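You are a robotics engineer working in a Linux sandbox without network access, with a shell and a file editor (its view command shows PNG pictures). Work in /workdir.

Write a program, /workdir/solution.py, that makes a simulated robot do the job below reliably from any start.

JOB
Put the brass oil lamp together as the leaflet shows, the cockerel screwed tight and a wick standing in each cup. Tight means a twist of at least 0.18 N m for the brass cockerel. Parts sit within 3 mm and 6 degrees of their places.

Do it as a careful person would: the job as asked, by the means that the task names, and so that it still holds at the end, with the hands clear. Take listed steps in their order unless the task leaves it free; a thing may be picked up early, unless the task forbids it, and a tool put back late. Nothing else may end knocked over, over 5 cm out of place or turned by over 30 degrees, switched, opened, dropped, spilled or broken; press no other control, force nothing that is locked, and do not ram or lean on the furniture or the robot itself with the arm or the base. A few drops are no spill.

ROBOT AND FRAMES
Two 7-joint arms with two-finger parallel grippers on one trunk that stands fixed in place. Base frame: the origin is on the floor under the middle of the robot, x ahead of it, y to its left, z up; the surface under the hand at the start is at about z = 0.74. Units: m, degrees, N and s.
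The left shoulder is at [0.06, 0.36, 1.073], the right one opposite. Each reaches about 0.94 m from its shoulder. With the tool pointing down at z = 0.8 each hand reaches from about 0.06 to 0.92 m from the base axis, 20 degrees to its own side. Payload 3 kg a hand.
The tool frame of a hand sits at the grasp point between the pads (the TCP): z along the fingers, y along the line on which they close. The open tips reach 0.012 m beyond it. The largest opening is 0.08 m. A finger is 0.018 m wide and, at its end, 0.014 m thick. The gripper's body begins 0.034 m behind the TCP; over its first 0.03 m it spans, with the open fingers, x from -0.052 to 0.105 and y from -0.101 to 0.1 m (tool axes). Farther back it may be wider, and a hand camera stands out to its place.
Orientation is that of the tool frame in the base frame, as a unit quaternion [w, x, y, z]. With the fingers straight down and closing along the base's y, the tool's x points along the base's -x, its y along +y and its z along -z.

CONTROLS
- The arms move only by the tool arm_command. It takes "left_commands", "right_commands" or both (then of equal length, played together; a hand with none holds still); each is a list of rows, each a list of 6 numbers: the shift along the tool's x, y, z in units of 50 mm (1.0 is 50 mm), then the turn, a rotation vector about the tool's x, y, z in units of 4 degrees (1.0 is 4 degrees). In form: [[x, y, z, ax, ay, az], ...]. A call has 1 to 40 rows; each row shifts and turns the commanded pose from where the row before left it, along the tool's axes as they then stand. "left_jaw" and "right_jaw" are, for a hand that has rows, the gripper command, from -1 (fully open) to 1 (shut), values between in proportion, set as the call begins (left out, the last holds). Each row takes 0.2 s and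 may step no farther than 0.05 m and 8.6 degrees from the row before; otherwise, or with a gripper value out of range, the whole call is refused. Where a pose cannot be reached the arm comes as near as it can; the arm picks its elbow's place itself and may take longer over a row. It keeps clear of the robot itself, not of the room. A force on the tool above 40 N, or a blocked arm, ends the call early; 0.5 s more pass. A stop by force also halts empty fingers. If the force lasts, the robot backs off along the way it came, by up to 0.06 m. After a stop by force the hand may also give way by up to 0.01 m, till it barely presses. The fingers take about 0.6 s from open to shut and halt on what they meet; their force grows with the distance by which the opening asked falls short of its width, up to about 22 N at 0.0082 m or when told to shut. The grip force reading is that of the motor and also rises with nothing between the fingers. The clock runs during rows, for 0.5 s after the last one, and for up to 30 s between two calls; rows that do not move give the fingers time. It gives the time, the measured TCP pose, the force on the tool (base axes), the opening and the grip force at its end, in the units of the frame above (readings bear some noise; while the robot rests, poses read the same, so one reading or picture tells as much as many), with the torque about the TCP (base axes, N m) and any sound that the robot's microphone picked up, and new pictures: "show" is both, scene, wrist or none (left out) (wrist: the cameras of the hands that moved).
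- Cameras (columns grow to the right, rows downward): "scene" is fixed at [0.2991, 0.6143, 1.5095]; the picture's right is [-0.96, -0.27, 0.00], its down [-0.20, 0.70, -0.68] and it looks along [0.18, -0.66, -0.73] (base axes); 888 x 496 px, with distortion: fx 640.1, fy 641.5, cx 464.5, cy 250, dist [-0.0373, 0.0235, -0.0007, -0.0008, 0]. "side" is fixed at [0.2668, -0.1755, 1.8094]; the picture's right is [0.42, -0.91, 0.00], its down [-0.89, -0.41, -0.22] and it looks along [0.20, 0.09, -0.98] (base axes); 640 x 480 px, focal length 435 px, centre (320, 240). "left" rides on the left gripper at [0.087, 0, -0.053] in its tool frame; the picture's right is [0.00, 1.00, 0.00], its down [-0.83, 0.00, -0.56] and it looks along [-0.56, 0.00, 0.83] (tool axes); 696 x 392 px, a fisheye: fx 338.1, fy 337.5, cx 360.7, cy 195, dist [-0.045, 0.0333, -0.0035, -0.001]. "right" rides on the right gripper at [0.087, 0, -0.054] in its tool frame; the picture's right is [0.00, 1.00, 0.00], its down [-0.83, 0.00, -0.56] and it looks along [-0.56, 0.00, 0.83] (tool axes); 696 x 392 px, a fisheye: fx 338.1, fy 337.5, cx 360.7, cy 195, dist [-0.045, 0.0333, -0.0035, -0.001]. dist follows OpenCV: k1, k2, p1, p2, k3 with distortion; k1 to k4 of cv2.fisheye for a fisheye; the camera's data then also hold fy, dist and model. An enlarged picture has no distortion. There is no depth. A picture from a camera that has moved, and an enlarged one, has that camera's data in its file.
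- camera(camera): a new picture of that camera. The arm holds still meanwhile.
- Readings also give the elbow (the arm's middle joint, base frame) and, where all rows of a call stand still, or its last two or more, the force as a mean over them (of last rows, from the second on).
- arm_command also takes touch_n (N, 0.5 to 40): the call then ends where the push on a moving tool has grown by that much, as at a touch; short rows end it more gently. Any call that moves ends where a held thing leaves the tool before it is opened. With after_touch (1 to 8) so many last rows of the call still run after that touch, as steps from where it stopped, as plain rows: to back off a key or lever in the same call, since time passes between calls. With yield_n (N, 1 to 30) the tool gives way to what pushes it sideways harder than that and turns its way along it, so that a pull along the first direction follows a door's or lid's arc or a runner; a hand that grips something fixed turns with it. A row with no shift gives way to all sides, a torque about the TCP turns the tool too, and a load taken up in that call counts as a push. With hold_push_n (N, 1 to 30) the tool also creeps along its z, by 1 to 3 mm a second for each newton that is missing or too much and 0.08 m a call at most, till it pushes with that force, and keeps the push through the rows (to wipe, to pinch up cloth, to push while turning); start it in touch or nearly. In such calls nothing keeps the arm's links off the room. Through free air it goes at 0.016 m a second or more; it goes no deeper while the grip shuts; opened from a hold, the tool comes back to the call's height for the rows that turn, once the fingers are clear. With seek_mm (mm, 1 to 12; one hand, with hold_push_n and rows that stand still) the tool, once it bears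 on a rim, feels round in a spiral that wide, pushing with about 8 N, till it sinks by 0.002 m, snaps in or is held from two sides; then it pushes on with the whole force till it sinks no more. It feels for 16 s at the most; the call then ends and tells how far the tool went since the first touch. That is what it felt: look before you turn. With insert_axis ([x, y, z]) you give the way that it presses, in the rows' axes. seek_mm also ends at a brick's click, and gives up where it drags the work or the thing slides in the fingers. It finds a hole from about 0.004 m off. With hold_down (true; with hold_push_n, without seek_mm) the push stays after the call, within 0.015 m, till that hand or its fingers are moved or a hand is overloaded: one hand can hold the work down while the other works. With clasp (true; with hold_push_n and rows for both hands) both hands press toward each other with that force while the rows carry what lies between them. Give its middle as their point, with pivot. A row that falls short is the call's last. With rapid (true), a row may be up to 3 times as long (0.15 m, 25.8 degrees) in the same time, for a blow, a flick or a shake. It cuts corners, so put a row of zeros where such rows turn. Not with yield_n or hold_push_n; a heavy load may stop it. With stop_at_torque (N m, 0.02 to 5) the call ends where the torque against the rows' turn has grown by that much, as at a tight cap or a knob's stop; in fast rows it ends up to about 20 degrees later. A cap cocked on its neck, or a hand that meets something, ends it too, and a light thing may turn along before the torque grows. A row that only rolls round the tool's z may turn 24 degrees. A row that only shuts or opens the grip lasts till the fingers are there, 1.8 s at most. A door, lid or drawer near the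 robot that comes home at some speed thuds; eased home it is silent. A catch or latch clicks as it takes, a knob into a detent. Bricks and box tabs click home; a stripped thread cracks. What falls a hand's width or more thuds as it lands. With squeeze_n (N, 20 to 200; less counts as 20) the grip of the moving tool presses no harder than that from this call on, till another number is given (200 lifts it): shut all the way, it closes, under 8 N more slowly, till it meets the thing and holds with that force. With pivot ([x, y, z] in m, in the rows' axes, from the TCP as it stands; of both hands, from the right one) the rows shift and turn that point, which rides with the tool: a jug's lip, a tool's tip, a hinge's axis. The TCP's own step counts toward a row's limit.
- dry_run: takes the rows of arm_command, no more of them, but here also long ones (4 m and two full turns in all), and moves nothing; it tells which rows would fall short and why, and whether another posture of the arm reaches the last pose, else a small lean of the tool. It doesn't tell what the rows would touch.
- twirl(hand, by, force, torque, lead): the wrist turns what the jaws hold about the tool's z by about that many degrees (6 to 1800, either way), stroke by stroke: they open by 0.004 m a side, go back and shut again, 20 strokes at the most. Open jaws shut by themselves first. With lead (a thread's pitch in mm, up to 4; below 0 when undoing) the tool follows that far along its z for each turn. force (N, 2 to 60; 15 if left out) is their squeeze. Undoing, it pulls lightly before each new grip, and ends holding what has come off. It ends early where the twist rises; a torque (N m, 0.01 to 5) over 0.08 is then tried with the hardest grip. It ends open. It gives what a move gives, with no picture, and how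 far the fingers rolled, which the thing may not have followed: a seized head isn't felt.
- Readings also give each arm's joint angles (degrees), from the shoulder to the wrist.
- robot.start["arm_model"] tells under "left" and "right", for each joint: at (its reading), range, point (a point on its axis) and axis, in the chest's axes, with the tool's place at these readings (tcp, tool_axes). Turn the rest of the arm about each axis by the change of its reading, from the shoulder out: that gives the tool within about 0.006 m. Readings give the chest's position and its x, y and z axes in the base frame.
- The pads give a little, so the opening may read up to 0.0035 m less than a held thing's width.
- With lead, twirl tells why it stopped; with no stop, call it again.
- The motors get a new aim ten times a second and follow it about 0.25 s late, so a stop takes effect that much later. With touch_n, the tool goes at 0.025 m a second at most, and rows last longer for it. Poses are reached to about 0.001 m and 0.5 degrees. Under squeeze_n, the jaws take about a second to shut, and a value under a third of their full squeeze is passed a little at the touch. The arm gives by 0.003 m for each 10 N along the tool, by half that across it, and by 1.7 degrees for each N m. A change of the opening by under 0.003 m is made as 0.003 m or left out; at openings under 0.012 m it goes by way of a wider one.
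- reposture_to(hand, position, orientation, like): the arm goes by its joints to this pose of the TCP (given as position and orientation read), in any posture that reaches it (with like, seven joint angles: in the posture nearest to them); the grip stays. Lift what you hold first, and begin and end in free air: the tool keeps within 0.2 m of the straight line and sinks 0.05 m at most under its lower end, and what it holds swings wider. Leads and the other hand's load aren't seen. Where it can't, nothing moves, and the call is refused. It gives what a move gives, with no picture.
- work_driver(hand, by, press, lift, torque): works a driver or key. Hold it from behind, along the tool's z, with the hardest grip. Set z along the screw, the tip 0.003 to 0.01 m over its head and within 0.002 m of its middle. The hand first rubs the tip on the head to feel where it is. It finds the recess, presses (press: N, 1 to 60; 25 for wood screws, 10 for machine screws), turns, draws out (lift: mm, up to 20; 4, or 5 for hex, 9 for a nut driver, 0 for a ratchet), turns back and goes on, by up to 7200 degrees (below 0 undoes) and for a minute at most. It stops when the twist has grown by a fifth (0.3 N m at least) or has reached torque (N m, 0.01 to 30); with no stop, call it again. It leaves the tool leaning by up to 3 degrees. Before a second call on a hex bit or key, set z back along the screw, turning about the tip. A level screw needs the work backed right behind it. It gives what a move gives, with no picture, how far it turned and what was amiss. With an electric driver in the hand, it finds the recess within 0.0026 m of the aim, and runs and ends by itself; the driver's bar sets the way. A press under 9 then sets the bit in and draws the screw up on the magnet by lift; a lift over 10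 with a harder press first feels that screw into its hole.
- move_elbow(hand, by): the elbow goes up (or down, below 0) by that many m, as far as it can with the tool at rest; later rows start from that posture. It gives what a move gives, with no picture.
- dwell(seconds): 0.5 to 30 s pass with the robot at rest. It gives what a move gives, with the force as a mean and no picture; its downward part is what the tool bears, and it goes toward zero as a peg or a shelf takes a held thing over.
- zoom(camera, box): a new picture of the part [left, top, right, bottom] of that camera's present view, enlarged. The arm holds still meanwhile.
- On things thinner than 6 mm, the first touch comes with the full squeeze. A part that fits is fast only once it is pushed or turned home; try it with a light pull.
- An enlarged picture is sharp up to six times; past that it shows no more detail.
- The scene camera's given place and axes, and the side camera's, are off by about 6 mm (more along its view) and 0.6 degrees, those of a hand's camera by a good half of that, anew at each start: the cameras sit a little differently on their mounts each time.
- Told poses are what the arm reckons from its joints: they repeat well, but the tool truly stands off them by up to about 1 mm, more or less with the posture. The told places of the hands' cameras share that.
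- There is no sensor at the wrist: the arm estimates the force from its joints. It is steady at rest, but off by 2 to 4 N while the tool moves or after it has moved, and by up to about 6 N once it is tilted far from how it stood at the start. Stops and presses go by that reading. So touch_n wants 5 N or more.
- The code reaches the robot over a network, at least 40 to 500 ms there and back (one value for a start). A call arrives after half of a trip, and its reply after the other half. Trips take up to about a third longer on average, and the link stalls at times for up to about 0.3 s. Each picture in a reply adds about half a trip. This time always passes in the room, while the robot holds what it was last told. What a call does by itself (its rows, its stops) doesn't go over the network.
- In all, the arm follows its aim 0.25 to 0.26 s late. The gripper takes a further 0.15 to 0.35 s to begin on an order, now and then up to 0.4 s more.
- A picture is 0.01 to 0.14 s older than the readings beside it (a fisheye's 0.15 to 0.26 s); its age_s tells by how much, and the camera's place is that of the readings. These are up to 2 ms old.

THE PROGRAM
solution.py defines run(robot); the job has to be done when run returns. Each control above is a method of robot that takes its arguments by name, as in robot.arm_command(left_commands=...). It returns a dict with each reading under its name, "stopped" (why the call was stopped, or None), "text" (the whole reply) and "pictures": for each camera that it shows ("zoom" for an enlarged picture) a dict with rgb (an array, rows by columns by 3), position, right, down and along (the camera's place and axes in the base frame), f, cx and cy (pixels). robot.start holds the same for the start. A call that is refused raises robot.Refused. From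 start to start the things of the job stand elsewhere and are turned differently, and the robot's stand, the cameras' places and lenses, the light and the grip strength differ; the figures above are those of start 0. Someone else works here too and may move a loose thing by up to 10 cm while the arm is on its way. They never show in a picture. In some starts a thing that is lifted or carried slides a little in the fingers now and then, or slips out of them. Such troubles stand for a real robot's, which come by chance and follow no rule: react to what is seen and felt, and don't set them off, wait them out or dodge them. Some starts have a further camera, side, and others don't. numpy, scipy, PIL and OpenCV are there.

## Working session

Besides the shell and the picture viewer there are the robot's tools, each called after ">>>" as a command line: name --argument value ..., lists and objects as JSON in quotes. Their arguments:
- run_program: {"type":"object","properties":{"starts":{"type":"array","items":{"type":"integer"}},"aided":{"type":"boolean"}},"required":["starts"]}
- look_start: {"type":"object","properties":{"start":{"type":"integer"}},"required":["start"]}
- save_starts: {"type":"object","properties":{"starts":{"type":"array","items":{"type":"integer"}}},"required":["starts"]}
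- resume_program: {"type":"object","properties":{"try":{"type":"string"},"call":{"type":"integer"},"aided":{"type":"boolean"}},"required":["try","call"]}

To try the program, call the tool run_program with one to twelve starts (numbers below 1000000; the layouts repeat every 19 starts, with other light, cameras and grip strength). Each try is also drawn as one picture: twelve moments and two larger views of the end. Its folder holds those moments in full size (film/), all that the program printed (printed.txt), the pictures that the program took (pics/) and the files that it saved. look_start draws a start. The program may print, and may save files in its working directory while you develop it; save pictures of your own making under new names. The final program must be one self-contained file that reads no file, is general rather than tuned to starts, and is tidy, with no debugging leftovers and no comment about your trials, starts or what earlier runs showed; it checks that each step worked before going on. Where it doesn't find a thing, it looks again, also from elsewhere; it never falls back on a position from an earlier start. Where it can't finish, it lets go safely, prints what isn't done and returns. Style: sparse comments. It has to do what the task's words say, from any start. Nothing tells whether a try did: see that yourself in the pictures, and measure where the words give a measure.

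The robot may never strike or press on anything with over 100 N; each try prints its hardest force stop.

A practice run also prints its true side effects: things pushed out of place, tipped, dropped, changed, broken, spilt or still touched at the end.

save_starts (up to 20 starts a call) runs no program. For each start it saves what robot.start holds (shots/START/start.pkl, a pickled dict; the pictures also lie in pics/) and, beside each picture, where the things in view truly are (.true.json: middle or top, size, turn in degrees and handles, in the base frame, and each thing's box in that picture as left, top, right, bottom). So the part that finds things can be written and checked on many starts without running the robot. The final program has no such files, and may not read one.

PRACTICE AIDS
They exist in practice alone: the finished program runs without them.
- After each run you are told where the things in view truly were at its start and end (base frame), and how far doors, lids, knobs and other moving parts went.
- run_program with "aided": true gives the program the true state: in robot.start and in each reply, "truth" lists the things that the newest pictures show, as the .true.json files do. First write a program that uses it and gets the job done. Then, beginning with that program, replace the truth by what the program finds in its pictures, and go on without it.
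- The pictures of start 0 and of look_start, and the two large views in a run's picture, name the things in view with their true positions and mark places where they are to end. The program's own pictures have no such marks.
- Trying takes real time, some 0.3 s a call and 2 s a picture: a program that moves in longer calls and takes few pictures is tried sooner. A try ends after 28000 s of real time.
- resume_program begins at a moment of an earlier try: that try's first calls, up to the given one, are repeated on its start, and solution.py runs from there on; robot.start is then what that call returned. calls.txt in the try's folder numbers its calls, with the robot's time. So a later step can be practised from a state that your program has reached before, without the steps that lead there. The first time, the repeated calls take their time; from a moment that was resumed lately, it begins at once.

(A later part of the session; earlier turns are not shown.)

```bash
cd /workdir; cat dev/tail.py; cat dev/mock.py; cat src/e_hand.py; cat src/a_geom.py
```

```text
# ================================================================ DEV ONLY
import time as _time, pickle as _pickle, traceback as _tb, sys as _sys
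_LOG = open('log.txt', 'w'); _S = {'n': 0, 't': 0, 'truth': [], 'fits': [], 'known': [], 'set': [], 'job': None}
_NAME = {'lamp foot': 'foot', 'five-armed crown': 'crown', 'brass cockerel': 'cockerel', 'oil cup': 'cup', 'cotton wick': 'wick', 'bulbous stem': 'bulbous stem', 'ribbed stem': 'ribbed stem'}
def _log(*a): print(f"[{_S['n']} {_S['t']:.0f}s]", *a, file=_LOG, flush=True)
def _mm(v): return '(' + ' '.join('%.1f' % (x * 1000) for x in v) + ')'
def _p(T): return '(%.3f %.3f %.3f y%.0f t%.0f)' % (*T[:3, 3], yaw_of(T), np.degrees(np.arcsin(T[2, 0])))
def _near(kind, at):
    c = [t for t in _S['truth'] if _NAME.get(t['name']) == kind]
    if not c: return ''
    def base(t):
        p = np.array([*t['centre'][:2], t['foot_top_z'][0]])
        return p - 0.0065 * toward(t['yaw'] + 90) if kind == 'crown' else p
    t = min(c, key=lambda t: norm(base(t) - at))
    return f"err{_mm(at - base(t))} tilt{t['tilt']}"
class _Proxy:
    def __init__(s, r): s.r = r; s.start = r.start; s.Refused = r.Refused
    def __getattr__(s, name):
        def call(**kw):
            _S['n'] += 1
            out = getattr(s.r, name)(**kw)
            _S['t'] = out.get('time', _S['t'])
            if name == 'move_elbow': _log('   elbow', kw['hand'], out[kw['hand'] + '_elbow'], out['stopped'] or '')
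            if out.get('truth') and out.get('pictures'):
                _S['truth'] = out['truth']
                for t in out['truth']:
                    if t['name'] in _NAME and not any(k['name'] == t['name'] and norm(np.subtract(k['centre'], t['centre'])) < 0.003 and abs(k['tilt'] - t['tilt']) < 4 for k in _S['known']):
                        _S['known'].append(t)
                        if _S['n'] > 14 and (t['foot_top_z'][0] < 0.75 or (t['tilt'] > 4 and t['centre'][2] < 1.0)): _log('   TRUTH new', t['name'], t['centre'], 'tilt', t['tilt'], t['foot_top_z'])
            if name == 'arm_command':
                o = {k: v for k, v in kw.items() if 'commands' not in k and 'jaw' not in k}
                h = 'left' if 'left_commands' in kw else 'right'
                snd = [(k, v) for k, v in out.items() if 'sound' in k or 'hear' in k or 'micro' in k]
                if 'insert_axis' in o: del o['insert_axis']
                if out['stopped'] or 'seek_mm' in o or 'stop_at_torque' in o or snd:
                    _log('   arm', h, o, out[h + '_position'], 'F', out[h + '_ft_force'], 'Mz', out[h + '_moment'][2], 'gap', out[h + '_finger_gap'], (out['stopped'] or '').split('): ')[-1][:40], snd or '', [l for l in out['text'].split('\n') if 'seek' in l or 'felt' in l] if 'seek_mm' in o else '')
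            if name == 'dry_run' and 'fall short' in out['text']: _log('   dry', out['text'][:200])
            return out
        return call
def _kind(shape): return next((k for k, v in SHAPES.items() if len(v) == len(shape) and v[0][0] is shape[0][0]), 'lamp')
_locate = locate
def locate(view, shape, pose_of, spread, search, screens=(), blur_mm=0.8):
    pose, score = _locate(view, shape, pose_of, spread, search, screens, blur_mm)
    kind = _kind(shape)
    _S['fits'].append((_S['n'], kind, score, pose, pose_of(np.zeros(len(spread))), view.mount.copy(), [(_PIECES.index(p) if p in _PIECES else None, T) for p, T in screens], [(_PIECES.index(p), T) for p, T in shape]))
    return pose, score
_PIECES = list({id(p): p for v in SHAPES.values() for p, _ in v}.values())
_standing = standing
def standing(view, shape, pose, reach, screens=(), headings=None):
    t0 = _time.process_time(); out, score = _standing(view, shape, pose, reach, screens, headings)
    kind = _kind(shape)
    _log(f"   fit {kind}{'' if lean(shape[0][1]) < 1 else '/%.0f' % lean(shape[0][1])} s={score:.2f} d{_mm((out - pose)[:2, 3])} turn {bearing((inv(pose) @ out)[:, 0]):.1f}", _near('foot' if kind == 'lamp' else kind, out[:3, 3]), '%.1fs' % (_time.process_time() - t0))
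    return out, score
def _wrap(cls, name, before=None, after=None):
    f = getattr(cls, name); static = isinstance(cls.__dict__[name], staticmethod)
    def g(*a, **k):
        if before: _log(name, before(*a, **k))
        t0 = _time.process_time(); out = f(*a, **k)
        if after: _log('  ', name, '->', after(out, *a, **k), '%.1fs' % (_time.process_time() - t0))
        return out
    setattr(cls, name, staticmethod(g) if static else g)
_wrap(Handler, 'take', lambda s, w: f"{w.source.part.kind} {w.hand} ease {w.ease:.2f} {_p(w.take)} -> place {w.goal.place} {_p(w.leave)}")
_wrap(Handler, 'grasp', None, lambda o, s, h, k, T: f"gap {s.arms.gap(h)} off{_mm((s.arms.tool(h) - T)[:3, 3])} grip {s.arms.now[h + '_grip_force']}")
_cl = Handler.sight_load
def _sight_load(s, h):
    l = s.arms.loads[h]; p0 = l.pose.copy(); n = len(_S['fits']); o = _cl(s, h); T = s.arms.tool(h)
    _log('   load', l.kind, o, f"took d{_mm((l.pose - p0)[:3, 3])} sw {mismatch(l.pose, p0)[1]:.1f} {_near(l.kind, (T @ l.pose)[:3, 3])}", *[f"| s={F[2]:.2f} d{_mm((inv(T) @ F[3] - p0)[:3, 3])} sw {mismatch(inv(T) @ F[3], p0)[1]:.1f}" for F in _S['fits'][n:]])
    return o
Handler.sight_load = _sight_load
_tu = Handler.turn
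def _turn(s, h, deg, per, **o):
    out = _tu(s, h, deg, per, **o)
    if not o: _S.setdefault('steps', []).append('%.2f/%.1f' % (s.arms.torque(h), s.arms.gap(h) * 1000))
    return out
Handler.turn = _turn
_ts = Bench.take_stock
def _take_stock(s):
    _ts(s)
    if not _S.get('dumped'): _S['dumped'] = 1; _pickle.dump((s.lamp.pose, [(p.kind, p.pose) for p in s.loose], vars(s.planner.room)), open('state.pkl', 'wb'))
Bench.take_stock = _take_stock
_in = Job.inspect
def _inspect(s):
    o = _in(s)
    if o:
        h = max(HANDS, key=lambda h: apart(s.arms.tool(h), PARKED[h])); s.arms.look(h); T = [t for t in _S['truth'] if t['name'] in _NAME]
        c = np.array(next((t['centre'] for t in T if t['name'] == 'brass cockerel'), [0, 0, 0])); f = np.array(next((t['centre'] for t in T if t['name'] == 'lamp foot'), s.bench.lamp.pose[:3, 3]))
        cups = [t for t in T if t['name'] == 'oil cup']; wicks = [t for t in T if t['name'] == 'cotton wick']
        _log('END', *[f"{t['name'][-4:]} z{t['foot_top_z'][0]} t{t['tilt']}" for t in T if t not in cups + wicks],
             '| cups', *[f"r{norm((t['centre'] - f)[:2]) * 1000:.0f} z{t['foot_top_z'][0]} t{t['tilt']}," for t in cups],
             '| wicks', *[f"d{min([norm(np.subtract(t['centre'], k['centre'])[:2]) for k in cups] or [0]) * 1000:.1f} z{t['foot_top_z'][0]} t{t['tilt']}," for t in wicks])
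    return o
Job.inspect = _inspect
_wrap(Bench, 'still_there', None, lambda o, s, h, p: f"{p.kind} s={_S['fits'][-1][2]:.2f} d{_mm(((inv(s.arms.tool(h)) @ (_S['fits'][-1][3] - p.pose)))[:3, 3])}")
_wrap(Handler, 'lower', None, lambda o, s, h, T, *a, **k: f"off{_mm((s.arms.tool(h) - T)[:3, 3])} F {s.arms.now[h + '_ft_force']} gap {s.arms.gap(h)}")
_wrap(Handler, 'tighten', None, lambda o, s, h: f"{o} slack {np.median(s.slack or [9]):.2f} left {s.bench.lamp.thread_left * 1000:.2f} " + ' '.join(_S.pop('steps')))
_ja = Arms.jaws
def _jaws(s, h, gap):
    before, g = s.torque(h), s.gap(h); _ja(s, h, gap)
    if gap and 0.007 < g < 0.016: _log('   opened', h, 'Mz %.2f -> %.2f' % (before, s.torque(h)), 'F', s.now[h + '_ft_force'])
Arms.jaws = _jaws
_wrap(Handler, 'centre_wick', lambda s, h, p, T: f"{h} {p} {_p(T)}")
_wrap(Handler, 'screw_on', lambda s, h, p, T: f"{h} {p} {_p(T)}")
_wrap(Handler, 'move_foot', lambda s, h, T, spot: f"{h} {_p(T)} -> {spot}")
_wrap(Bench, 'calibrate', None, lambda o, s, h: f"{h} {_mm(s.arms.mount[h][:3])} {np.degrees(s.arms.mount[h][3:]).round(2)} " + _near('foot', s.lamp.pose[:3, 3]))
_wrap(Bench, 'find_loose', None, lambda o, s, ov: f"{o} " + ' '.join(f"{p.kind[:3]}{'/%.0f' % lean(p.rest) if p.fallen else ''}:{p.strength:.2f}({p.pose[0, 3]:.3f},{p.pose[1, 3]:.3f})" for p in s.loose))
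_wrap(Bench, 'examine', None, lambda o, s, h, p: f"{p} {o and round(apart(o.pose, s.lamp.part(p).pose) * 1000, 1)}")
_wrap(Job, 'site_at', None, lambda o, s, spot, w, l: f"{spot.round(3)} {o and round(bearing(o.pose[:, 0]))}")
_wrap(Job, 'way_aside', None, lambda o, s, p, site: f"{p.kind} {p.pose[:2, 3].round(3)} {o and (round(o.ease, 2), o.goal.part.pose[:2, 3].round(2))}")
_wrap(Planner, 'best_way', None, lambda o, *a: o and round(o.ease, 2))
_wrap(Job, 'build', None, lambda o, s: _S.update(done=o) or o)
def _init(s, *a):
    Exception.__init__(s, *a); _log('SETBACK', *a); _S['set'].append(a[0][:60])
    if len(_S['set']) > _MAX_SETBACKS: raise SystemError('too many setbacks')
Setback.__init__ = _init
_MAX_SETBACKS = 5
_run = run
def run(robot):
    try:
        _run(_Proxy(robot))
    except Exception:
        _log(_tb.format_exc()[-900:]); print(_tb.format_exc()[-60:])
    _pickle.dump(_S['fits'], open('fits.pkl', 'wb'))
    print('DONE' if _S.get('done') else 'FAILED', _S['n'], 'calls', _S['t'], 's')
"""mock.py layouts... [-v] [-fall kind] [-move] : the planner alone"""
import sys,pickle,time,glob
sys.path.insert(0,'/workdir/dev')
from lamp import *
class R: start={}; Refused=KeyError
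class Moved(Exception): pass
def play(s,v=False,tweak=None,mover=None):
    job=Job(R); b=job.bench; b.lamp.pose,b.loose,job.planner.room=pickle.load(open(f'/workdir/dev/worlds/{s}.pkl','rb'))
    out=[];H=job.handler; cur={}
    job.arms.reaches=lambda *a:True; b.take_stock=lambda:None; H.withdraw=lambda:None; job.inspect=lambda:True
    def take(w):
        cur['n']=cur.get('n',0)+1
        if mover and mover(job,w.source.part,cur['n'],out): raise Moved()
        b.loose.remove(w.source.part); cur['w']=w; return True
    def least(w): return min(job.planner.ease(w.hand,w.source,w.take),job.planner.ease(w.hand,w.goal,w.leave))
    def stand(h,leave):
        w=cur['w'];p=w.source.part;T=leave@inv(w.take)@p.pose@p.rest;l=lean(T)
        if l<26: q=Part(p.kind,frame((*T[:2,3],TABLE),z=bearing(T[:,0])))
        else: q=Part(p.kind,frame(w.goal.part.pose[:3,3],z=bearing(T[:,2])),p.rest if abs(l-lean(p.rest))<5 else (UPRIGHT if p.kind=='cup' else FALLEN[p.kind][0]))
        b.loose.append(q); out.append(f"[{p.kind[:3]}{h[0]}{least(w):.1f}{' %.0f>%.0f'%(lean(p.rest),l) if p.fallen else ''}]")
    def fit(h,goal,leave):
        w=cur['w']; b.lamp.fitted.add(goal.place); b.lamp.tight=True; out.append(f"{w.source.part.kind[:2]}{h[0]}{least(w):.1f}"[:7].replace('0.','.').replace('1.0',''))
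        if tweak: tweak(job)
    def move_foot(h,take,spot): out.append(f"<foot {b.lamp.pose[:2,3].round(2)}>{spot[:2].round(2)}>"); b.lamp.pose[:3,3]=spot
    H.take,H.stand,H.fit,H.move_foot=take,stand,fit,move_foot
    if tweak: tweak(job)
    t=time.time(); done=False
    for k in range(3):
        try: done=job.build(); break
        except Moved: pass
        except Setback as e: out.append(f'SETBACK {e} '+' '.join(f'{p.kind[:3]}{p.pose[:2,3].round(2)}' for p in b.loose[:4])); break
    return done,f"{s} {'ok' if done else 'FAIL'} {time.time()-t:.0f}s @{b.lamp.pose[:2,3].round(2)} "+' '.join(out)
if __name__=='__main__':
    L=[int(a) for a in sys.argv[1:] if a.isdigit()] or sorted(int(f.split('/')[-1][:-4]) for f in glob.glob('/workdir/dev/worlds/*.pkl'))
    from multiprocessing import Pool
    with Pool(2) as P:
        for d,line in P.imap(play,L): print(line,flush=True)
# ---------------------------------------------------------------- the hand and arm

FLIP = frame(y=180)
SIDE = {"left": 1, "right": -1}
SHOULDER = {hand: np.array([0.06, 0.36 * side, 1.073]) for hand, side in SIDE.items()}
UPPER_ARM, FOREARM, WRIST_OFFSET, HAND_LENGTH = 0.327, 0.393, 0.088, 0.207
STRETCH = (0.20, 0.712)
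ROLL_MIDDLE, ROLL_HALF = -45, 164

# Ranges of x, y and z in the tool's axes (mm); a finger's y counts from its pad.
FINGER_BLOCKS = [((-9, 9), (0, 14.5), (-6, 12)), ((-10, 10), (4, 20), (-15, -6)), ((-11, 11), (10, 27), (-34, -15))]
HAND_BLOCKS = [
    ((-21, 21), (-102, 102), (-46, -33)), ((-31, 31), (-102, 102), (-115, -46)), ((-53, -30), (-17, 17), (-82, -43)),
    ((26, 92), (-14, 14), (-99, -68)), ((83, 99), (-14, 14), (-85, -48)), ((73, 106), (-14, 14), (-80, -55)),
    ((95, 113), (-14, 14), (-76, -62)), ((-72, 46), (-70, 70), (-160, -115)), ((-48, 48), (-48, 48), (-260, -160))]


def tool_at(point, yaw, tilt=0.0):
    """Fingers down; the camera is on the side away from `yaw`, and a positive tilt raises it."""
    return frame(point, z=yaw, y=tilt) @ FLIP


def yaw_of(tool):
    return bearing(tool[:, 1]) - 90


def drawn_back(tool, distance):
    return shifted(tool, -distance * tool[:3, 2])


def fingers(gap):
    """The fingers as a shape that hides things from the hand's camera."""
    one = [(Slab([(x[0], z[0]), (x[1], z[0]), (x[1], z[1]), (x[0], z[1])], y[1] - y[0]),
            frame((0, gap / 2 + sum(y) / 2000, 0))) for x, y, z in FINGER_BLOCKS]
    return one + placed(one, frame(z=180))


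def off_hand(points, tool, gap, plenty):
    """How far the hand is from the nearest of the points, as a share of `plenty`."""
    blocks = np.array(HAND_BLOCKS + FINGER_BLOCKS) / 1000
    blocks[len(HAND_BLOCKS):, 1] += gap / 2
    x, y, z = carry(inv(tool), points).T
    local = np.array([x, np.abs(y), z])[:, (z < 0.012 + plenty) & (np.abs(y) < 0.102 + plenty) & (np.abs(x) < 0.14)]
    over = np.maximum(np.maximum(blocks[..., :1] - local, local - blocks[..., 1:]), 0)
    return np.sqrt((over ** 2).sum(1).min(initial=plenty ** 2)) / plenty


def lowest(tool):
    """The height of the hand's lowest corner while its fingers close level."""
    corners = [corner for block in HAND_BLOCKS + FINGER_BLOCKS for corner in itertools.product(*block)]
    return carry(tool, np.array(corners) / 1000)[:, 2].min()


def off_line(points, start, end):
    points, way = np.atleast_2d(points) - start, end - start
    return norm(points - np.clip(points @ way / (way @ way + 1e-12), 0, 1)[:, None] * way, axis=1)


class Posture:
    """About how the arm stands with its tool at a pose and its elbow up."""

    def __init__(self, hand, tool):
        self.axis = tool[:3, 2]
        self.flange = tool[:3, 3] - HAND_LENGTH * self.axis
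        self.elbow = SHOULDER[hand] + 0.1 * UP
        for _ in range(2):
            inward = self.elbow - self.flange
            self.inward = unit(inward - (inward @ self.axis) * self.axis)
            self.wrist = self.flange + WRIST_OFFSET * self.inward
            self.stretch = norm(self.wrist - SHOULDER[hand])
            line = (self.wrist - SHOULDER[hand]) / self.stretch
            along = min((self.stretch ** 2 + UPPER_ARM ** 2 - FOREARM ** 2) / (2 * self.stretch), UPPER_ARM)
            rise = 0.7 * np.sqrt(max(UPPER_ARM ** 2 - along ** 2, 0))
            self.elbow = SHOULDER[hand] + along * line + rise * unit(UP - line[2] * line)
        roll = SIDE[hand] * bearing(self.inward @ tool[:3, :2])
        roll = ROLL_MIDDLE + wrap(roll - ROLL_MIDDLE)
        self.roll_spare = ROLL_HALF - abs(roll - ROLL_MIDDLE)
        self.outward = bearing(line)
        about = self.outward + SIDE[hand] * roll
        self.yaw = about + wrap(yaw_of(tool) - about)

    def clearance(self, points):
        across = 0.06 * np.cross(self.axis, self.inward)
        links = (self.flange, self.wrist), (self.wrist - across, self.wrist + across), (self.wrist, self.elbow)
        return min(off_line(points, *link).min(initial=1.0) for link in links) - 0.07


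"""Puts the brass oil lamp together: stems, crown, cockerel, five cups and five wicks."""
import itertools
from dataclasses import dataclass, field

import cv2
import numpy as np
from scipy import ndimage
from scipy.optimize import least_squares, linear_sum_assignment
from scipy.spatial.transform import Rotation

TABLE = 0.74
UP = np.array([0.0, 0.0, 1.0])
HANDS = ("left", "right")


# ---------------------------------------------------------------- frames

def frame(at=(0, 0, 0), **turns):
    """A 4x4 pose; turns are in degrees about the named axes, outermost first."""
    pose = np.eye(4)
    if turns:
        angles = list(turns.values())
        pose[:3, :3] = Rotation.from_euler("".join(turns).upper(), angles if angles[1:] else angles[0],
                                           degrees=True).as_matrix()
    pose[:3, 3] = at
    return pose


def twist(six):
    pose = frame(six[:3])
    pose[:3, :3] = cv2.Rodrigues(np.array(six[3:], float))[0]
    return pose


def shifted(pose, by):
    moved = pose.copy()
    moved[:3, 3] += by
    return moved


def carry(pose, points):
    return np.asarray(points) @ pose[:3, :3].T + pose[:3, 3]


inv = np.linalg.inv
norm = np.linalg.norm


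def unit(v):
    return v / np.maximum(norm(v, axis=-1, keepdims=True), 1e-12)


def wrap(degrees, period=360):
    return (degrees + period / 2) % period - period / 2


def bearing(v):
    return float(np.degrees(np.arctan2(v[1], v[0])))


def toward(degrees):
    return np.array([np.cos(np.radians(degrees)), np.sin(np.radians(degrees)), 0.0])


def apart(a, b):
    return float(norm(a[:2, 3] - b[:2, 3]))


def lean(pose):
    return float(np.degrees(np.arccos(np.clip(pose[2, 2], -1, 1))))
```

```bash
cd /workdir; cat src/c_vision.py; ls dev; ls runs | tail -20; ls runs/014_start9 runs/014_start9/pics | head -30
```

```text
# ---------------------------------------------------------------- pictures

class View:
    """A picture with its lens; `told` is the camera's pose as reported, `mount` the correction found for it."""

    def __init__(self, picture, mount=None):
        self.rgb = picture["rgb"]
        self.focal = np.array([picture["f"], picture.get("fy", picture["f"])])
        self.centre = np.array([picture["cx"], picture["cy"]], float)
        self.fisheye = picture["dist"] if picture.get("model") == "fisheye" else None
        self.told = frame(picture["position"])
        self.told[:3, :3] = np.array([picture["right"], picture["down"], picture["along"]]).T
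        self.mount = np.zeros(6) if mount is None else mount
        self._slopes = None

    @property
    def pose(self):
        return self.told @ twist(self.mount)

    def lens(self, p):
        depth = np.maximum(p[..., 2:], 1e-3)
        if self.fisheye is None:
            return self.centre + self.focal * p[..., :2] / depth
        off = norm(p[..., :2], axis=-1, keepdims=True) + 1e-9
        angle = np.arctan2(off, depth)
        bent = angle * (1 + sum(k * angle ** (2 * i + 2) for i, k in enumerate(self.fisheye)))
        return self.centre + self.focal * p[..., :2] * bent / off

    def pixels(self, points):
        return self.lens(carry(inv(self.pose), points))

    def on_level(self, pixels, z):
        flat = (np.array(pixels, float) - self.centre) / self.focal
        if self.fisheye is not None:
            flat = cv2.fisheye.undistortPoints(flat.reshape(-1, 1, 2), np.eye(3), np.array(self.fisheye))
        rays = np.insert(flat.reshape(-1, 2), 2, 1, axis=1) @ self.pose[:3, :3].T
        return self.pose[:3, 3] + rays * (z - self.pose[2, 3]) / np.minimum(rays[:, 2:], -1e-3)

    def shows(self, pixels, border=4):
        return ((pixels > border) & (pixels < np.array(self.rgb.shape[1::-1]) - 1 - border)).all(-1)

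    @property
    def slopes(self):
        """Per pixel: how clearly an edge runs there (0 to 1), as a vector at twice its angle, and its steepness."""
        if self._slopes is None:
            image = cv2.GaussianBlur(np.sqrt(self.rgb.astype(np.float32) + 4), (0, 0), 1.3)
            dx, dy = (cv2.Sobel(image, -1, i, 1 - i, scale=1 / 8) for i in (1, 0))
            cos, sin = (dx * dx - dy * dy).sum(2), 2 * (dx * dy).sum(2)
            power = np.hypot(cos, sin)
            clear = 1 / (power + max(12 * np.median(power), 0.01))
            self._slopes = np.dstack([cos * clear, sin * clear, np.sqrt(power)])
        return self._slopes


def sample(image, pixels):
    spots = pixels.reshape(-1, pixels.shape[-2], 2).astype(np.float32)
    return cv2.remap(image, spots, None, cv2.INTER_LINEAR).reshape(*pixels.shape[:-1], *image.shape[2:])


def doubled(normals):
    return np.stack([normals[..., 0] ** 2 - normals[..., 1] ** 2, 2 * normals[..., 0] * normals[..., 1]], -1)


class Match:
    """A shape's edges laid over one picture. `place(x)` is the shape's pose as the camera sees it."""

    def __init__(self, view, shape, place, screens=()):
        self.view, self.shape, self.place = view, shape, place
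        self.screens = placed(screens, inv(view.pose))

    def lay(self, x):
        back = inv(self.place(x))
        points, ways = visible_edges(self.shape, back[:3, 3], placed(self.screens, back))
        pixels = self.pixels(x, points)
        along = unit(self.pixels(x, points + 1e-4 * ways) - pixels)
        shown = self.view.shows(pixels)
        self.points, self.normals = points[shown], along[shown, ::-1] * [1, -1]
        self.scale = self.view.focal[0] / 1000 / norm(carry(self.place(x), points.mean(0))) if len(points) else 1
        return len(self.points) >= 20

    def pixels(self, x, points=None):
        return self.view.lens(carry(self.place(x), self.points if points is None else points))

    def sweep(self, x, trials, blur_mm):
        """How well the edges lie for each of the trial values."""
        shrink = max(1.0, blur_mm * self.scale / 1.5)
        field = cv2.resize(self.view.slopes[..., :2], None, fx=1 / shrink, fy=1 / shrink, interpolation=cv2.INTER_AREA)
        field = cv2.GaussianBlur(field, (0, 0), blur_mm * self.scale / shrink)
        every = max(1, len(self.points) // 250)
        pixels = np.array([self.pixels(trial, self.points[::every]) for trial in trials])
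        return (sample(field, (pixels + 0.5) / shrink - 0.5) * doubled(self.normals[::every])).sum(2).mean(1)

    def nearest(self, x, reach):
        """For each point, how far along its normal the best edge lies (pixels), and how clear that edge is."""
        steps = np.arange(-int(reach) - 2, int(reach) + 3)
        seen = sample(self.view.slopes, self.pixels(x)[:, None] + steps[:, None] * self.normals[:, None])
        clear = (seen[..., :2] * doubled(self.normals)[:, None]).sum(2)[:, 1:-1]
        before, steep, after = seen[:, :-2, 2], seen[:, 1:-1, 2], seen[:, 2:, 2]
        clear = np.where((steep > before) & (steep >= after), np.maximum(clear, 0), 0)
        offsets = steps[1:-1] + (after - before) / np.maximum(2 * (2 * steep - before - after), 1e-6)
        best = np.arange(len(seen)), np.argmax(clear / (1 + (steps[1:-1] / reach) ** 2), 1)
        return np.where(clear[best] > 0, offsets[best], 0), clear[best]

    def score(self, x):
        tolerance = max(1.2, 0.3 * self.scale)
        offsets, clear = self.nearest(x, 2 * tolerance)
        return float(np.mean((np.abs(offsets) < tolerance) * np.minimum(clear / 0.5, 1)))


def refine(matches, x, spread, reaches_mm=(1.5, 1.0, 0.7, 0.5, 0.4, 0.4)):
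    """Least-squares fit of x to the matches; `spread` is how far each value may be expected to be from zero."""
    x, spread = np.array(x, float), np.array(spread, float)
    for i, reach_mm in enumerate(reaches_mm):
        if i % 3 == 0 and not all([match.lay(x) for match in matches]):
            return x, 0.0
        rows, misses, weights = [], [], []
        for match in matches:
            reach = max(2.0, reach_mm * match.scale)
            offsets, clear = match.nearest(x, reach)
            base = match.pixels(x)
            rows.append(np.array([((match.pixels(x + d) - base) * match.normals).sum(1)
                                  for d in np.diag(spread * 1e-3)]).T * 1e3 / reach)
            misses.append(offsets / reach)
            weights.append(clear ** 2)
        rows, misses, weights = np.vstack(rows), np.concatenate(misses), np.concatenate(weights)
        step = np.zeros(len(x))
        for _ in range(4):
            w = weights / (1 + (2.5 * (misses - rows @ step)) ** 2)
            step = np.linalg.solve(rows.T * w @ rows + np.eye(len(x)), rows.T * w @ misses - x / spread)
        x += step * spread
    return x, min(match.score(x) for match in matches)


def locate(view, shape, pose_of, spread, search, screens=(), blur_mm=0.8):
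    """Fits pose_of(x), starting from the best of a grid (`search`: a list of values for each of the first x)."""
    to_camera = inv(view.pose)
    match = Match(view, shape, lambda x: to_camera @ pose_of(x), screens)
    x = np.zeros(len(spread))
    if not match.lay(x):
        return pose_of(x), 0.0
    trials = np.array([[*values, *x[len(values):]] for values in itertools.product(*search)])
    x, score = refine([match], trials[np.argmax(match.sweep(x, trials, blur_mm))], spread)
    return pose_of(x), score


def span(half, step):
    return np.arange(-round(half / step), round(half / step) + 1) * step


a.jpg
b.jpg
base.py
build.sh
cal.py
collect.py
data.py
ed.py
empty.py
exp_elbow.py
hough.py
lamp.py
lay.png
lay.py
m_left0.jpg
m_left1.jpg
m_left2.jpg
m_right0.jpg
m_right1.jpg
m_right2.jpg
m_scene0.jpg
m_scene1.jpg
m_scene2.jpg
m_side0.jpg
m_side1.jpg
m_side2.jpg
mk.sh
mkworld.py
mm.txt
mock.py
mockfall.py
mockmove.py
mont.py
mounts.pkl
moves.py
right.py
sheet.py
show.py
sight.pkl
solution_011.py
src_011
src_013
t1.py
t2.py
t3.py
tail.py
tplan.py
tsurv.py
viz.py
wickstat.py
worlds
worlds.pkl
worlds.py
013_start15
013_start16
013_start17
013_start18
013_start6
013_start7
013_start8
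013_start9
014_start11
014_start13
014_start17
014_start19
014_start20
014_start21
014_start22
014_start23
014_start24
014_start33
014_start7
014_start9
runs/014_start9:
calls.txt
film
film.png
fits.pkl
log.txt
pics
printed.txt
solution.py
state.pkl

runs/014_start9/pics:
000_left.json
000_left.png
000_right.json
000_right.png
000_scene.json
000_scene.png
000_side.json
000_side.png
002_left.json
002_left.png
003_right.json
003_right.png
006_left.json
006_left.png
007_right.json
007_right.png
009_left.json
009_left.png
```

```bash
cd /workdir; for s in 9 21 7 11; do echo == $s; grep -E "SETBACK|find_loose|TRUTH new" runs/014_start$s/log.txt | cut -c1-330; done
```

```text
== 9
[40 63s]    find_loose -> True bul:0.94(0.666,0.156) cup:0.93(0.469,0.067) cup:0.93(0.474,0.155) wic:0.92(0.572,-0.210) cup:0.92(0.629,0.239) cup:0.91(0.511,-0.117) rib:0.91(0.494,0.281) cup:0.91(0.784,-0.113) wic:0.90(0.752,-0.198) wic:0.88(0.693,-0.103) wic:0.88(0.760,0.194) cro:0.88(0.765,0.313) wic:0.84(0.539,-0.048) coc:0.7
[54 96s]    TRUTH new lamp foot [0.66, 0.029, 0.831] tilt 0 [0.74, 0.922]
[262 438s]    TRUTH new oil cup [0.447, 0.015, 0.751] tilt 0 [0.74, 0.762]
[262 438s] SETBACK the cup has moved
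[281 463s]    find_loose -> True wic:0.96(0.571,-0.211) cup:0.92(0.511,-0.117) cup:0.90(0.783,-0.113) wic:0.88(0.539,-0.047) cup:0.88(0.447,0.014) wic:0.87(0.752,-0.198) wic:0.87(0.694,-0.103) wic/90:0.81(0.634,0.568) 3.1s
[434 670s] SETBACK the wick is not where it was seen
[461 705s]    find_loose -> True wic/90:0.73(0.638,0.490) 1.9s
[461 705s] SETBACK no hand can bring the wick to its place
[487 742s]    find_loose -> True wic/90:0.78(0.638,0.476) 2.3s
[487 742s] SETBACK no hand can bring the wick to its place
[513 779s]    find_loose -> True wic/90:0.81(0.634,0.478) 2.3s
[513 779s] SETBACK no hand can bring the wick to its place
[539 815s]    find_loose -> True wic/90:0.77(0.636,0.483) 2.3s
[551 834s] SETBACK the wick is not where it was seen
    if len(_S['set']) > _MAX_SETBACKS: raise SystemError('too many setbacks')
== 21
[40 64s]    find_loose -> True bul:0.92(0.492,0.037) cup:0.91(0.591,-0.130) wic:0.91(0.453,-0.217) cup:0.90(0.619,-0.262) cro:0.90(0.710,0.294) wic:0.87(0.733,-0.205) wic:0.85(0.771,-0.204) wic:0.84(0.638,-0.189) cup:0.83(0.390,-0.144) wic:0.82(0.782,-0.280) rib:0.82(0.395,0.022) cup:0.81(0.410,0.194) cup:0.78(0.414,-0.066) coc:
[70 115s] SETBACK stopped in row 4 (left hand): the held thing left the tool; the commanded pose is now the measured one
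[74 121s]    TRUTH new five-armed crown [0.719, 0.297, 0.751] tilt 0 [0.74, 0.762]
[94 149s]    find_loose -> True cup/180:0.95(0.623,-0.262) cup/180:0.93(0.596,-0.128) wic:0.90(0.638,-0.189) wic:0.89(0.453,-0.217) cup/44:0.88(0.414,-0.066) rib:0.87(0.394,0.020) cup/44:0.85(0.407,0.194) wic:0.83(0.733,-0.205) wic:0.82(0.771,-0.204) wic:0.81(0.782,-0.279) cup/44:0.79(0.388,-0.145) cro:0.72(0.713,0.297) coc:0.72
[353 610s] SETBACK stopped in row 4 (right hand): the held thing left the tool; the commanded pose is now the measured one
[357 617s] SETBACK the cup has slipped out
[361 623s]    TRUTH new oil cup [0.4, -0.159, 0.751] tilt 0 [0.74, 0.762]
[375 640s]    find_loose -> True wic:0.89(0.453,-0.217) wic:0.86(0.638,-0.188) cup:0.85(0.398,-0.160) wic:0.80(0.735,-0.206) wic/90:0.78(0.593,0.422) wic/108:0.77(0.780,-0.210) 3.2s
[448 745s]    TRUTH new cotton wick [0.648, 0.151, 0.96] tilt 5 [0.942, 0.978]
[479 794s] SETBACK no hand can bring the wick to its place
[506 832s]    find_loose -> True wic/90:0.78(0.594,0.597) 2.8s
[506 832s] SETBACK no hand can bring the wick to its place
[533 873s]    find_loose -> True wic/90:0.80(0.582,0.513) 3.0s
[533 873s] SETBACK no hand can bring the wick to its place
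    if len(_S['set']) > _MAX_SETBACKS: raise SystemError('too many setbacks')
== 7
[42 64s]    find_loose -> True bul:0.92(0.569,-0.159) rib:0.91(0.542,-0.087) wic:0.91(0.438,-0.176) wic:0.91(0.447,-0.126) cup:0.91(0.696,-0.136) cup:0.90(0.781,0.071) cup:0.89(0.804,-0.034) cup:0.89(0.715,-0.300) cup:0.88(0.457,-0.290) wic:0.87(0.539,-0.030) wic:0.85(0.684,-0.214) wic:0.84(0.753,-0.125) cro:0.80(0.687,0.226) co
[56 108s]    TRUTH new lamp foot [0.631, 0.028, 0.831] tilt 0 [0.74, 0.922]
[100 178s]    TRUTH new oil cup [0.45, 0.061, 0.751] tilt 0 [0.74, 0.762]
[425 711s] SETBACK stopped in row 4 (right hand): the held thing left the tool; the commanded pose is now the measured one
[430 718s]    TRUTH new cotton wick [0.859, -0.07, 0.746] tilt 108 [0.729, 0.764]
[452 747s]    find_loose -> True wic/90:0.78(0.636,0.551) 2.8s
[452 747s] SETBACK no hand can bring the wick to its place
[479 787s]    find_loose -> True wic/90:0.80(0.639,0.387) 2.5s
[479 787s] SETBACK no hand can bring the wick to its place
[506 826s]    find_loose -> True wic/90:0.77(0.647,0.463) 3.1s
[506 826s] SETBACK no hand can bring the wick to its place
[532 864s]    find_loose -> True wic/90:0.79(0.638,0.552) 3.1s
[532 864s] SETBACK no hand can bring the wick to its place
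[557 900s]    find_loose -> True wic/90:0.81(0.638,0.385) 3.4s
[557 900s] SETBACK no hand can bring the wick to its place
    if len(_S['set']) > _MAX_SETBACKS: raise SystemError('too many setbacks')
== 11
[39 61s]    find_loose -> True rib:0.93(0.481,0.189) cup:0.92(0.513,0.085) cup:0.92(0.773,-0.167) cup:0.91(0.608,-0.119) cup:0.91(0.702,-0.017) wic:0.91(0.441,-0.009) cup:0.90(0.779,0.043) wic:0.90(0.621,-0.220) bul:0.89(0.572,-0.014) wic:0.88(0.682,-0.070) wic:0.87(0.705,-0.187) wic:0.82(0.807,-0.072) cro:0.82(0.605,0.327) coc:
[83 143s]    TRUTH new oil cup [0.512, 0.002, 0.751] tilt 0 [0.74, 0.762]
[100 168s]    TRUTH new brass cockerel [0.45, -0.092, 0.774] tilt 0 [0.74, 0.808]
[143 221s] SETBACK stopped in row 4 (left hand): the held thing left the tool; the commanded pose is now the measured one
[148 229s]    TRUTH new brass cockerel [0.539, -0.051, 0.75] tilt 102 [0.728, 0.773]
[168 255s]    find_loose -> True cup:0.92(0.773,-0.168) cup:0.92(0.513,0.002) wic:0.91(0.621,-0.220) cup:0.90(0.513,0.084) cup:0.90(0.702,-0.016) cup:0.89(0.607,-0.119) wic:0.89(0.441,-0.009) wic:0.86(0.705,-0.187) wic:0.85(0.807,-0.072) wic:0.82(0.682,-0.069) coc/102:0.72(0.539,-0.051) 7.4s
[168 255s] SETBACK no hand can bring the cockerel to its place
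[191 292s]    find_loose -> True cup:0.93(0.513,0.085) cup:0.92(0.512,0.001) cup:0.92(0.774,-0.168) cup:0.90(0.607,-0.119) cup:0.90(0.703,-0.017) wic:0.88(0.621,-0.220) wic:0.88(0.442,-0.009) wic:0.85(0.706,-0.187) wic:0.82(0.682,-0.070) wic:0.80(0.808,-0.073) coc/102:0.71(0.538,-0.051) 7.2s
[191 292s] SETBACK no hand can bring the cockerel to its place
[214 329s]    find_loose -> True cup:0.92(0.773,-0.168) cup:0.92(0.513,0.085) cup:0.91(0.512,0.002) cup:0.90(0.607,-0.119) cup:0.89(0.702,-0.017) wic:0.89(0.620,-0.220) wic:0.88(0.440,-0.009) wic:0.85(0.705,-0.188) wic:0.83(0.682,-0.070) wic:0.81(0.807,-0.073) coc/102:0.71(0.539,-0.051) 6.6s
[214 329s] SETBACK no hand can bring the cockerel to its place
[237 364s]    find_loose -> True cup:0.92(0.774,-0.168) cup:0.91(0.513,0.084) cup:0.90(0.513,0.002) cup:0.89(0.702,-0.018) wic:0.89(0.621,-0.221) wic:0.88(0.441,-0.010) cup:0.87(0.608,-0.119) wic:0.86(0.705,-0.187) wic:0.83(0.808,-0.072) wic:0.83(0.682,-0.071) coc/102:0.72(0.540,-0.052) 6.6s
[237 364s] SETBACK no hand can bring the cockerel to its place
[260 400s]    find_loose -> True cup:0.92(0.513,0.002) cup:0.92(0.513,0.085) cup:0.92(0.773,-0.168) cup:0.91(0.703,-0.017) cup:0.88(0.608,-0.120) wic:0.88(0.442,-0.009) wic:0.87(0.706,-0.188) wic:0.85(0.621,-0.221) wic:0.82(0.682,-0.069) wic:0.78(0.808,-0.073) coc/102:0.71(0.539,-0.052) 6.6s
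[260 400s] SETBACK no hand can bring the cockerel to its place
    if len(_S['set']) > _MAX_SETBACKS: raise SystemError('too many setbacks')
```

```bash
cd /workdir; cp -r src dev/src_014; cat dev/ed.py; cat dev/mockfall.py; cat dev/mockmove.py; cat dev/show.py | head -40; cat dev/mkworld.py
```

```text
def sub(p,*pairs):
    p='/workdir/'+p; s=open(p).read()
    for a,b in pairs:
        if isinstance(a,tuple):
            i=s.index(a[0]); j=s.index(a[1],i) if a[1] else len(s); s=s[:i]+b+s[j:]
        else:
            assert a in s,(p,a); s=s.replace(a,b)
    open(p,'w').write(s)
import sys; sys.path.insert(0,'/workdir/dev')
from mock import *
class Stop(Exception): pass
def trial(a):
    s,seed,kind=a; rng=np.random.default_rng(seed); first=[p for p,(k,_) in enumerate(PLACES) if k==kind][0]; k=first+(rng.integers(5) if kind in('cup','wick') else 0); st={}
    def tweak(job):
        b=job.bench
        if 'at' in st and len(b.lamp.fitted)>k and not any(p.fallen for p in b.loose): b.lamp.fitted=set(range(15)); return
        if len(b.lamp.fitted)==k and 'at' not in st:
            p=[q for q in b.loose if q.kind==kind][0]; p.rest=FALLEN[kind][rng.integers(len(FALLEN[kind]))]
            for _ in range(200):
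                T=frame(p.pose[:3,3]+[*rng.uniform(-.05,.05,2),0],z=rng.uniform(0,360))
                if all(apart(T,q.pose)>p.radius+q.radius for q in b.loose+[b.lamp.part(0)] if q is not p) and job.planner.clearance(T[:3,3],T[:3,3])>.03: break
            p.pose=T; st['at']=f"{kind[:4]} {T[:2,3].round(2)} h{bearing(T[:,0]):.0f} l{lean(p.rest):.0f}"
    d,line=play(s,tweak=tweak)
    import re
    return f"{st.get('at')}: {' '.join(line.split()[:3])} "+' '.join(re.findall(r'\[[a-z][^\]]*>[^\]]*\]|SETBACK [a-z ]*',line))
if __name__=='__main__':
    from multiprocessing import Pool
    L=sorted(int(f.split('/')[-1][:-4]) for f in glob.glob('/workdir/dev/worlds/*.pkl'))
    kinds=sys.argv[2:] or ['bulbous stem','ribbed stem','cockerel','cup','wick']; seed=int(sys.argv[1])
    with Pool(2) as P:
        for line in P.imap(trial,[(L[(seed*7+i*5+j)%len(L)],seed*100+i*10+j,k) for i,k in enumerate(kinds) for j in range(5)]): print(line,flush=True)
"""mockmove.py seed0 seed1 [-v]: someone moves the part about to be taken, toward the most awkward of a few spots"""
import sys
sys.path.insert(0,'/workdir/dev')
from mock import *
def one(seed):
    rng=np.random.default_rng(seed);s=seed%19;k=int(rng.integers(1,16)) if rng.random()<.6 else int(rng.integers(1,5));mode=rng.integers(3)
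    def mover(job,p,n,out):
        if n!=k: return False
        b=job.bench;C=[]
        for _ in range(200):
            q=p.pose[:3,3]+rng.uniform(.05,.1)*toward(rng.uniform(0,360))
            room=min([norm(q-o.pose[:3,3])-o.radius for o in b.loose if o is not p]+[norm(q-b.lamp.pose[:3,3])-.066,job.planner.clearance(q,q)])-p.radius
            if room>.012 and job.planner.room.on_table(q,p.radius+.005) and min(norm((q-S)[:2]) for S in SHOULDER.values())<.86: C.append((q,room))
            if len(C)==4: break
        if not C: return False
        q=min(C,key=[lambda c:c[1],lambda c:-c[0][0],lambda c:norm(c[0]-b.lamp.pose[:3,3])][mode])[0]
        p.pose[:3,3]=q;out.append(f'*{p.kind[:3]}{q[:2].round(2)}*');return True
    d,line=play(s,mover=mover);return d,f'{seed}: '+line
if __name__=='__main__':
    from multiprocessing import Pool
    n=0
    with Pool(2) as P:
        for d,line in P.imap(one,range(int(sys.argv[1]),int(sys.argv[2]))):
            n+=d
            if not d or '-v' in sys.argv: print(line,flush=True)
    print(n,'ok')
"""show.py run call[:idx] ... -> dev/a.jpg overlay of best fit at that call"""
import sys,pickle,json,glob
sys.path.insert(0,'/workdir/dev')
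from viz import *
from sheet import sheet
PIECES=list({id(p): p for v in SHAPES.values() for p, _ in v}.values())
def picture(run,n):
    calls=[int(l.split()[0]) for l in open(f'/workdir/runs/{run}/calls.txt') if l.split()[-1] in ('zoom','camera')]
    files=sorted((f for f in glob.glob(f'/workdir/runs/{run}/pics/*.png') if '/000_' not in f),key=lambda f:int(f.split('/')[-1].split('_')[0]))
    f=files[calls.index(n)]
    d=json.load(open(f[:-3]+'json'));d['rgb']=cv2.imread(f)[...,::-1].copy();return d
def fits(run): return pickle.load(open(f'/workdir/runs/{run}/fits.pkl','rb'))
def unpack(run,F):
    n,kind,score,pose,pose0,mount,scr,shape=F[:8]
    return View(picture(run,n),mount),[(PIECES[i],T) for i,T in shape],pose,[(PIECES[i],T) for i,T in scr if i is not None]
if __name__=='__main__':
    ims=[];run=None
    for a in sys.argv[1:]:
        if 'start' in a: run=a;FF=fits(run);continue
        n,*k=a.split(':');C=[F for F in FF if F[0]==int(n) and (not k or F[1].startswith(k[0]))]
        if not C: ims.append(picture(run,int(n))['rgb'][...,::-1].copy());continue
        F=max(C,key=lambda F:F[2]);ims.append(overlay(*unpack(run,F),txt=f'{n} {F[1]} {F[2]:.2f}'))
    sheet(ims,'/workdir/dev/a.jpg',min(len(ims),3),520,520)
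from tsurv import *
Wd={}
for s in S:
    O,T=overviews(s);F=[p for p in find(O) if p.strength>.68]
    for o in O:
        for p in F:o.ignore(p.shape)
    Wd[s]=(F,Surroundings(O,F))
pickle.dump(Wd,open('worlds.pkl','wb'))
```

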